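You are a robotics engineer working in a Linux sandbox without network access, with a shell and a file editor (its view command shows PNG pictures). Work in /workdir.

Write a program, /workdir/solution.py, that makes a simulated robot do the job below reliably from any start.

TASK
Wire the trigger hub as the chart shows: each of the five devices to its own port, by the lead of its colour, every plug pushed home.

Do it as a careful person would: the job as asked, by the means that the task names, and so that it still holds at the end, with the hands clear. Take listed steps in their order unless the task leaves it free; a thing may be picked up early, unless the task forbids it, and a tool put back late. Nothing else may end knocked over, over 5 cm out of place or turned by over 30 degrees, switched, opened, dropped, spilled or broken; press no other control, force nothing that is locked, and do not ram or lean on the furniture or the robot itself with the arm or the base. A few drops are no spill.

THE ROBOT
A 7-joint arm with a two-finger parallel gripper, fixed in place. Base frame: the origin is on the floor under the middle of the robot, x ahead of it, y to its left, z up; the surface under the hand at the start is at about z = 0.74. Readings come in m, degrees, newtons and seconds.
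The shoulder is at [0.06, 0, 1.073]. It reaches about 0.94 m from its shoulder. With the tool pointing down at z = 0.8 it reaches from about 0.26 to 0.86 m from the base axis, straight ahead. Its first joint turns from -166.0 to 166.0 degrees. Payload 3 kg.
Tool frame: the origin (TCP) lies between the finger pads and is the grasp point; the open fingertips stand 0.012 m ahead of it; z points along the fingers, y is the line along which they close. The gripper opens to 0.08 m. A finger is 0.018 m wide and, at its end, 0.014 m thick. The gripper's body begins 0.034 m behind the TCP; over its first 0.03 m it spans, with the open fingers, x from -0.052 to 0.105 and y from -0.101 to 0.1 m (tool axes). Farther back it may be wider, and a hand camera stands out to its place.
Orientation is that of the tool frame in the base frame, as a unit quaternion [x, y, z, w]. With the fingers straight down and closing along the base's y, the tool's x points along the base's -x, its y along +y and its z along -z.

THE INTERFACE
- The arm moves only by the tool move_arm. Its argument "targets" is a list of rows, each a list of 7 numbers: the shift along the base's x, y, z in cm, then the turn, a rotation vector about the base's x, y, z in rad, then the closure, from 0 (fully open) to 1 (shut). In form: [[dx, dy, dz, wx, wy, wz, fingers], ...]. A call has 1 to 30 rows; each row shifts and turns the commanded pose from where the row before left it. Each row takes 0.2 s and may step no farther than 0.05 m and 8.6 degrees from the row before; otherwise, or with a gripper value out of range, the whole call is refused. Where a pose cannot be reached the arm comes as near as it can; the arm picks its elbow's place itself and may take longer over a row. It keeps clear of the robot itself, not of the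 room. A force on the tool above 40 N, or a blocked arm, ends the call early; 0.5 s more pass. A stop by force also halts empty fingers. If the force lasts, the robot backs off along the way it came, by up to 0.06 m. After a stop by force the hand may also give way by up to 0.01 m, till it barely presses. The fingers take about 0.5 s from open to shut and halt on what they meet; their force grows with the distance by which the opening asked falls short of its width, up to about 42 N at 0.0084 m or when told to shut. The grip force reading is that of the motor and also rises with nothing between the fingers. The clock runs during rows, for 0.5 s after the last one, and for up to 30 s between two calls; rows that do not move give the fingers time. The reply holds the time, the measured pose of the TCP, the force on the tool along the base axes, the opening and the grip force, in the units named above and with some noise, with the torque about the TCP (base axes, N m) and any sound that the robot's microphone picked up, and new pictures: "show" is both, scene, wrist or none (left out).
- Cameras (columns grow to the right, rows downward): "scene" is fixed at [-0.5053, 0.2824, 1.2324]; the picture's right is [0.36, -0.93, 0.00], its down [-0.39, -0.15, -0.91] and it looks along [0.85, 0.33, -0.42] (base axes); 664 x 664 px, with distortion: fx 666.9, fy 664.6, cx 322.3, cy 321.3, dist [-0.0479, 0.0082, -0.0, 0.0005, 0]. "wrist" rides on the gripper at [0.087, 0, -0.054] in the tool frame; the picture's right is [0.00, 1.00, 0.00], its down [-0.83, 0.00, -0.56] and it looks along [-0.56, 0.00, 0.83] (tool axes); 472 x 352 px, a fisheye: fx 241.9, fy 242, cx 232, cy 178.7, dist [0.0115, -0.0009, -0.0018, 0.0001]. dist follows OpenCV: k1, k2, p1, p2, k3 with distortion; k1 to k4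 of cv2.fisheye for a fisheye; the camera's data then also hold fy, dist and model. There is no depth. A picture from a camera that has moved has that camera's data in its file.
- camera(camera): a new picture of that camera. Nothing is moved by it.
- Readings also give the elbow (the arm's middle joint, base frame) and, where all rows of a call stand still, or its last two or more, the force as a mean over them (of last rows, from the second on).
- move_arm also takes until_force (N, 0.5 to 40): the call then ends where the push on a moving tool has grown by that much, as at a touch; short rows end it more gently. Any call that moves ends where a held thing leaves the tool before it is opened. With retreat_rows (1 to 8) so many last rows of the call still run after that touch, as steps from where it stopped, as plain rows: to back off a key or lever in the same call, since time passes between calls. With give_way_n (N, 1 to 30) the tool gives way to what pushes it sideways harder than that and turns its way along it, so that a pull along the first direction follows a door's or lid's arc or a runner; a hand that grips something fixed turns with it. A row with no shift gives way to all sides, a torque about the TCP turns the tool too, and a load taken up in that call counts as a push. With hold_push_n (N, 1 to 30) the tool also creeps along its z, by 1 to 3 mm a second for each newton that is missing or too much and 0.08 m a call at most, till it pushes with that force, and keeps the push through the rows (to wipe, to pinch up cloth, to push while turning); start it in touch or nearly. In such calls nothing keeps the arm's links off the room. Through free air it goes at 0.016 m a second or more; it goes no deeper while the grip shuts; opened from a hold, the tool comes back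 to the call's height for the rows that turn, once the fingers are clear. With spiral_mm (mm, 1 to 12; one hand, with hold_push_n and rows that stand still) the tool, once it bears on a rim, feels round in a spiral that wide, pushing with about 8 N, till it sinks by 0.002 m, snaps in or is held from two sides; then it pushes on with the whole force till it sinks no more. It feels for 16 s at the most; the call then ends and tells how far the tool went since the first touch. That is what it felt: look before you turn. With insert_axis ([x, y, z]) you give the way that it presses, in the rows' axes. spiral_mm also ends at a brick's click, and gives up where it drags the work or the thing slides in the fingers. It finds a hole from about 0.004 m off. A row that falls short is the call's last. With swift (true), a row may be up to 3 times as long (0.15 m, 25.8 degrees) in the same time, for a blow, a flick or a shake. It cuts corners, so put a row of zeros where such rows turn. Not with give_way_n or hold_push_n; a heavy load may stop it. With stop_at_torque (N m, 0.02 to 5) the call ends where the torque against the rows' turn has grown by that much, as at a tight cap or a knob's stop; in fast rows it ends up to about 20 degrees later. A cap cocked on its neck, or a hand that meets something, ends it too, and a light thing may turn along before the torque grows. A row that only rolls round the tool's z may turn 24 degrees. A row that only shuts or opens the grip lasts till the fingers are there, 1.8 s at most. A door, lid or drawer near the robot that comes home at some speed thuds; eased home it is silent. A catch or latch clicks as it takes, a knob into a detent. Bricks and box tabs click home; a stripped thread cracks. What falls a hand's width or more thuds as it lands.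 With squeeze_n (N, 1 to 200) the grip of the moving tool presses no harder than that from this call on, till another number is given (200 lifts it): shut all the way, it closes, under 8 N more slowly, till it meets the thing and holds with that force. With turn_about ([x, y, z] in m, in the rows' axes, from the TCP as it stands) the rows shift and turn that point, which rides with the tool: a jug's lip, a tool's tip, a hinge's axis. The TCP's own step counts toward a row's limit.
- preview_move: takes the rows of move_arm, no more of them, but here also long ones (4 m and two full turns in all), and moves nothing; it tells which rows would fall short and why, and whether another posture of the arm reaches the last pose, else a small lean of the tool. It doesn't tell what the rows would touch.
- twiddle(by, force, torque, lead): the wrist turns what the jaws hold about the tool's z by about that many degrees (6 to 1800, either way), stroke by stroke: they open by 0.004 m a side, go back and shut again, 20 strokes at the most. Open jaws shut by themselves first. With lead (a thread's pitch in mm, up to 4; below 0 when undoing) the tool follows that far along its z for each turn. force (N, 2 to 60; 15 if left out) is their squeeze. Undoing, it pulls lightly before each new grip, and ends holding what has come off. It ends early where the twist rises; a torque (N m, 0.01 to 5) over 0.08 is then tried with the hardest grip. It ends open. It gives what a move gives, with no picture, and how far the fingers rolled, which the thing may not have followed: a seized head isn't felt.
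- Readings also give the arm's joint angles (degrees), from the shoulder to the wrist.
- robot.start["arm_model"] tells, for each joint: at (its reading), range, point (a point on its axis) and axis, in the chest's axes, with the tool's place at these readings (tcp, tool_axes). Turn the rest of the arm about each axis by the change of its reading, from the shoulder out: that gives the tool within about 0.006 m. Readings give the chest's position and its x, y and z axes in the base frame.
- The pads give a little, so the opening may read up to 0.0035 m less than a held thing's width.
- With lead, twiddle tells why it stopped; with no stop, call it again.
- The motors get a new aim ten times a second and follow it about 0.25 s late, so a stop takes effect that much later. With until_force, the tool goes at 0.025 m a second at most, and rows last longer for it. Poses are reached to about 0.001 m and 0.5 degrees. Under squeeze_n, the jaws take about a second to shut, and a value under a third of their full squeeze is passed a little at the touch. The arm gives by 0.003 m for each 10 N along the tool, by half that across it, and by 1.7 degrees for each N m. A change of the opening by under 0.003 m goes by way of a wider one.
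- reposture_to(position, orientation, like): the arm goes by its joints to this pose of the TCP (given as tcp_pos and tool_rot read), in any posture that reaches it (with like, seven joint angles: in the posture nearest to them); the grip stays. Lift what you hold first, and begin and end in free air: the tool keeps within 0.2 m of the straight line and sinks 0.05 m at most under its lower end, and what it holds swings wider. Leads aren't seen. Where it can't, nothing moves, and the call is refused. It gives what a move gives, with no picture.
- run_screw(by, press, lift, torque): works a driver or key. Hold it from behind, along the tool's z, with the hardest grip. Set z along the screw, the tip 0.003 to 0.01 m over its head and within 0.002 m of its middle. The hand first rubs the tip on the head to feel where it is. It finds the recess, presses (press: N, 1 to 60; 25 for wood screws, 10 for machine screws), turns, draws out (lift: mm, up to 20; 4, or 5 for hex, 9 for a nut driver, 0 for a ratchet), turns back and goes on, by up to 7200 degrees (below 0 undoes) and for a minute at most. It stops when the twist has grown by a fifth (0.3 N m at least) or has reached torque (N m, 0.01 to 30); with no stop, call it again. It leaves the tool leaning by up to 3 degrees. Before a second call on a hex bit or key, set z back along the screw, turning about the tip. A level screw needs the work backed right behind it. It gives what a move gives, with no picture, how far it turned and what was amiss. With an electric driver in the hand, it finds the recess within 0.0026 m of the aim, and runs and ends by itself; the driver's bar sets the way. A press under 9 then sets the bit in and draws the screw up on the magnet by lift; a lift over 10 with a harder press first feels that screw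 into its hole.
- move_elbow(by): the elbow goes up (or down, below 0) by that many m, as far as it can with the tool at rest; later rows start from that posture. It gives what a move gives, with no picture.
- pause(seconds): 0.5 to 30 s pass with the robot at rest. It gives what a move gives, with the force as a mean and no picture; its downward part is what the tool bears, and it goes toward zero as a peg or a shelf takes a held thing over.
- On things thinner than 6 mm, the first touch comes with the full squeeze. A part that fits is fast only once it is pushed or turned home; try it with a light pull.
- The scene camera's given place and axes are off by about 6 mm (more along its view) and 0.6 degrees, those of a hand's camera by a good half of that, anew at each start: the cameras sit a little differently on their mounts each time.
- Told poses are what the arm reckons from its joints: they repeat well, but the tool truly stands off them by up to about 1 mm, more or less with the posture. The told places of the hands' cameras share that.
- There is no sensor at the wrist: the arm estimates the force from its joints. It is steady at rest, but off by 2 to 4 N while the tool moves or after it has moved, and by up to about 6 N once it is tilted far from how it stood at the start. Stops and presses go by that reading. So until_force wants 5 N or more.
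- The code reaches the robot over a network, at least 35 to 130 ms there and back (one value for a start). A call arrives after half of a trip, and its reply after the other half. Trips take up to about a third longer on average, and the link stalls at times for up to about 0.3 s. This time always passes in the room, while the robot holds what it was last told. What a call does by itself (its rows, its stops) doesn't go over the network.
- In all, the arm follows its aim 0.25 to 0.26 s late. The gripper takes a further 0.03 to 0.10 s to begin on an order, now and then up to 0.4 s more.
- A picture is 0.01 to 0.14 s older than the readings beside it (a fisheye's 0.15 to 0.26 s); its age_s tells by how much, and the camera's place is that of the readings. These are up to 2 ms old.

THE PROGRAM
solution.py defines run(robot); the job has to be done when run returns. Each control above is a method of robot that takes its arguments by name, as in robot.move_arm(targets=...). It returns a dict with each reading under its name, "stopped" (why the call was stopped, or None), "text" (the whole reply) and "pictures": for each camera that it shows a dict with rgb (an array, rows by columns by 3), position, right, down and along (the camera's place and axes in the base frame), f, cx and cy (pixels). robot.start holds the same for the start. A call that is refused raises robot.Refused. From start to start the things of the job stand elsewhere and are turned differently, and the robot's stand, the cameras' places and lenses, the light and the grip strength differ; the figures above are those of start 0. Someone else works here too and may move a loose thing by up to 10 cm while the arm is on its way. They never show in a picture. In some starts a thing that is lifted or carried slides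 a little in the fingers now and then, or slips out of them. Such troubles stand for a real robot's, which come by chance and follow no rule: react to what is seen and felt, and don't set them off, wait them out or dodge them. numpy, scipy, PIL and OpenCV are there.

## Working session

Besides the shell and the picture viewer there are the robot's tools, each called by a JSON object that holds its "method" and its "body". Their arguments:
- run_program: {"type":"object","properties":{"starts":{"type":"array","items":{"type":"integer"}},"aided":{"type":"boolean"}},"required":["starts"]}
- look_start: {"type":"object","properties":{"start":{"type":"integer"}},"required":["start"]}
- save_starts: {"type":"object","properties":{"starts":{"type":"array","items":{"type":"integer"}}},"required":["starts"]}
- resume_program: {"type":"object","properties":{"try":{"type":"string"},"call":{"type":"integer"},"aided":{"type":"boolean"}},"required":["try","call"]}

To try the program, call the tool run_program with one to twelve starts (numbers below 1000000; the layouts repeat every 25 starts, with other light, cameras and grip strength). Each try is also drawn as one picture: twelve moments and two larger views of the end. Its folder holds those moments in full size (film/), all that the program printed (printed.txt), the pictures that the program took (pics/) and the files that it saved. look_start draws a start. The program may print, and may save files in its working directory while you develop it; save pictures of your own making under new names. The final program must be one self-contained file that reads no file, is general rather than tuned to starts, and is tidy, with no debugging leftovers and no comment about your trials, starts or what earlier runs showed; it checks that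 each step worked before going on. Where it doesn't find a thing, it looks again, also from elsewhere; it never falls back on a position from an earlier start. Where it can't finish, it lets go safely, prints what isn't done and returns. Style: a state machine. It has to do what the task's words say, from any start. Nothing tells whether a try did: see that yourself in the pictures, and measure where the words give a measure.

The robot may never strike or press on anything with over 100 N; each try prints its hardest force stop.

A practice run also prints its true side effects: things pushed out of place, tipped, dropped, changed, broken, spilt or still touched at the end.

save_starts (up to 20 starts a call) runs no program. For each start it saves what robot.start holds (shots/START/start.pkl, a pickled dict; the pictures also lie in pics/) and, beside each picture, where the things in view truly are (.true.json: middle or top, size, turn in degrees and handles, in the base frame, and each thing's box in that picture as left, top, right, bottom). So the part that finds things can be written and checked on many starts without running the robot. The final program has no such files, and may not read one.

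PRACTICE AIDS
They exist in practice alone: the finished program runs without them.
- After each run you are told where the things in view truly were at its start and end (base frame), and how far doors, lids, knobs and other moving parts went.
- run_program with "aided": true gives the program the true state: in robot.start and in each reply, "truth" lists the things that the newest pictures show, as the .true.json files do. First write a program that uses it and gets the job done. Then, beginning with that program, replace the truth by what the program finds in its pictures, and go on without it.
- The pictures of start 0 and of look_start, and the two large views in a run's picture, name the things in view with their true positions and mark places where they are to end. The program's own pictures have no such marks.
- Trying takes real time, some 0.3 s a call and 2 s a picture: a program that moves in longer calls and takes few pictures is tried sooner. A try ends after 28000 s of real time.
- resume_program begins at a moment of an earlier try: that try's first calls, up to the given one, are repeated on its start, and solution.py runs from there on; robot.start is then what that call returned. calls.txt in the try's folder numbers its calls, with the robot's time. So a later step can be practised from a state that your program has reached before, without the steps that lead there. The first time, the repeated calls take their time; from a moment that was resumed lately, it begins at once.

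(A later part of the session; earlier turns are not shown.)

View /workdir/runs/047_start38193/film.png

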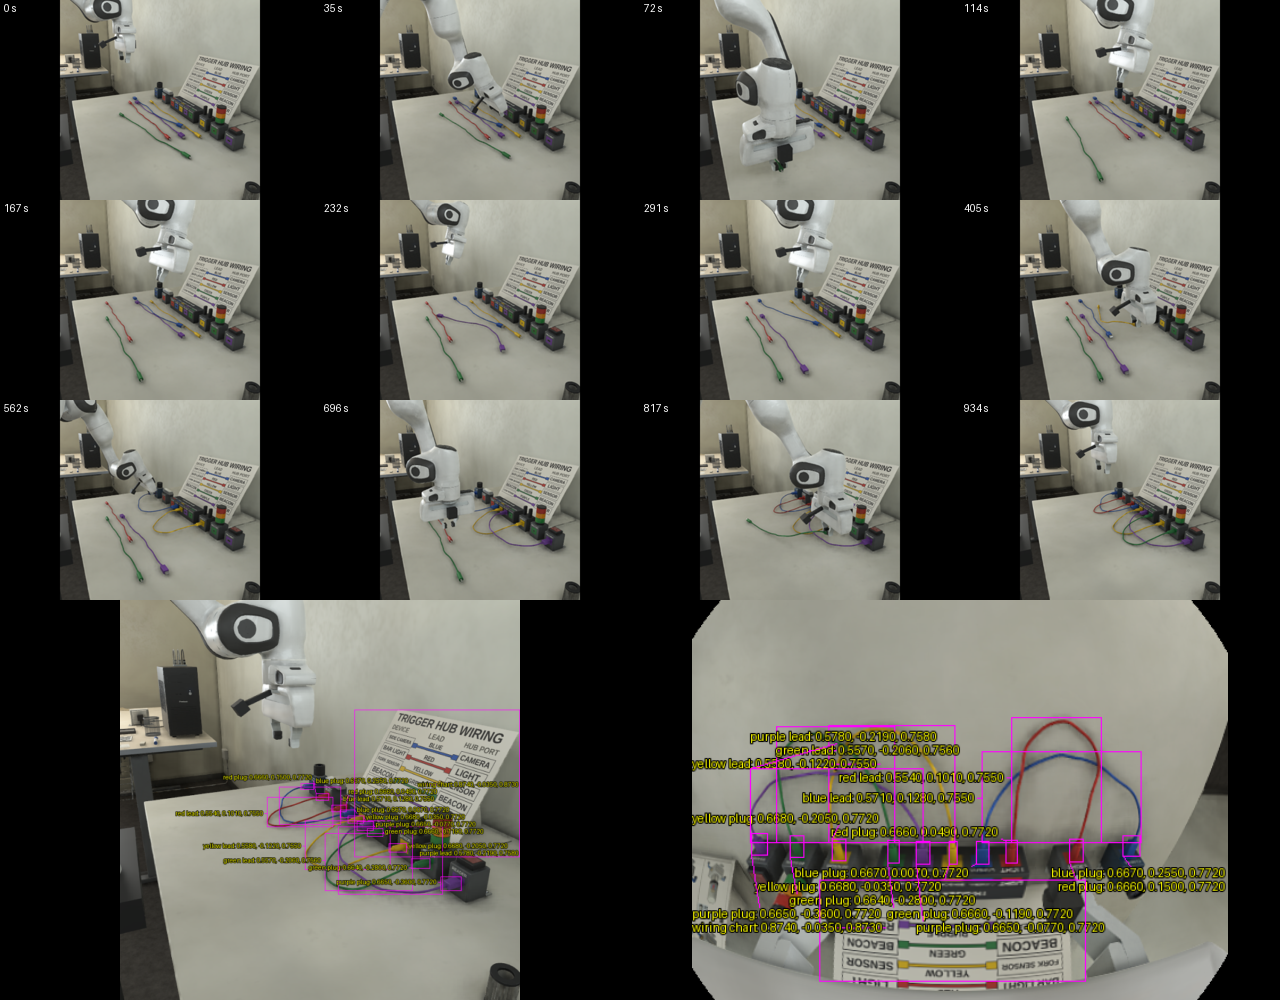

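```bash
cd /workdir && cmp solution.py runs/047_start42297/solution.py && echo "same as validated" ; grep -nE "open\(|pickle|truth|imwrite|log\(|sleep" solution.py; grep -n "^import\|^from\|^def run\|print(" solution.py; python3 -c "import solution" && echo imports; rm -rf __pycache__
```

```text
same as validated
14:import collections
15:import itertools
17:import cv2
18:import numpy as np
19:from scipy import ndimage
20:from scipy.optimize import least_squares
21:from scipy.spatial.transform import Rotation
22:from scipy.special import expit
874:                print(f"{state.__name__}: {trouble}")
1003:        print("The hub was not found.")
1355:            print(f"finish: {trouble}")
1357:        print("Not wired at both ends: " + ", ".join(undone) if undone else "All five devices are wired to the hub.")
1360:def run(robot):
imports
```

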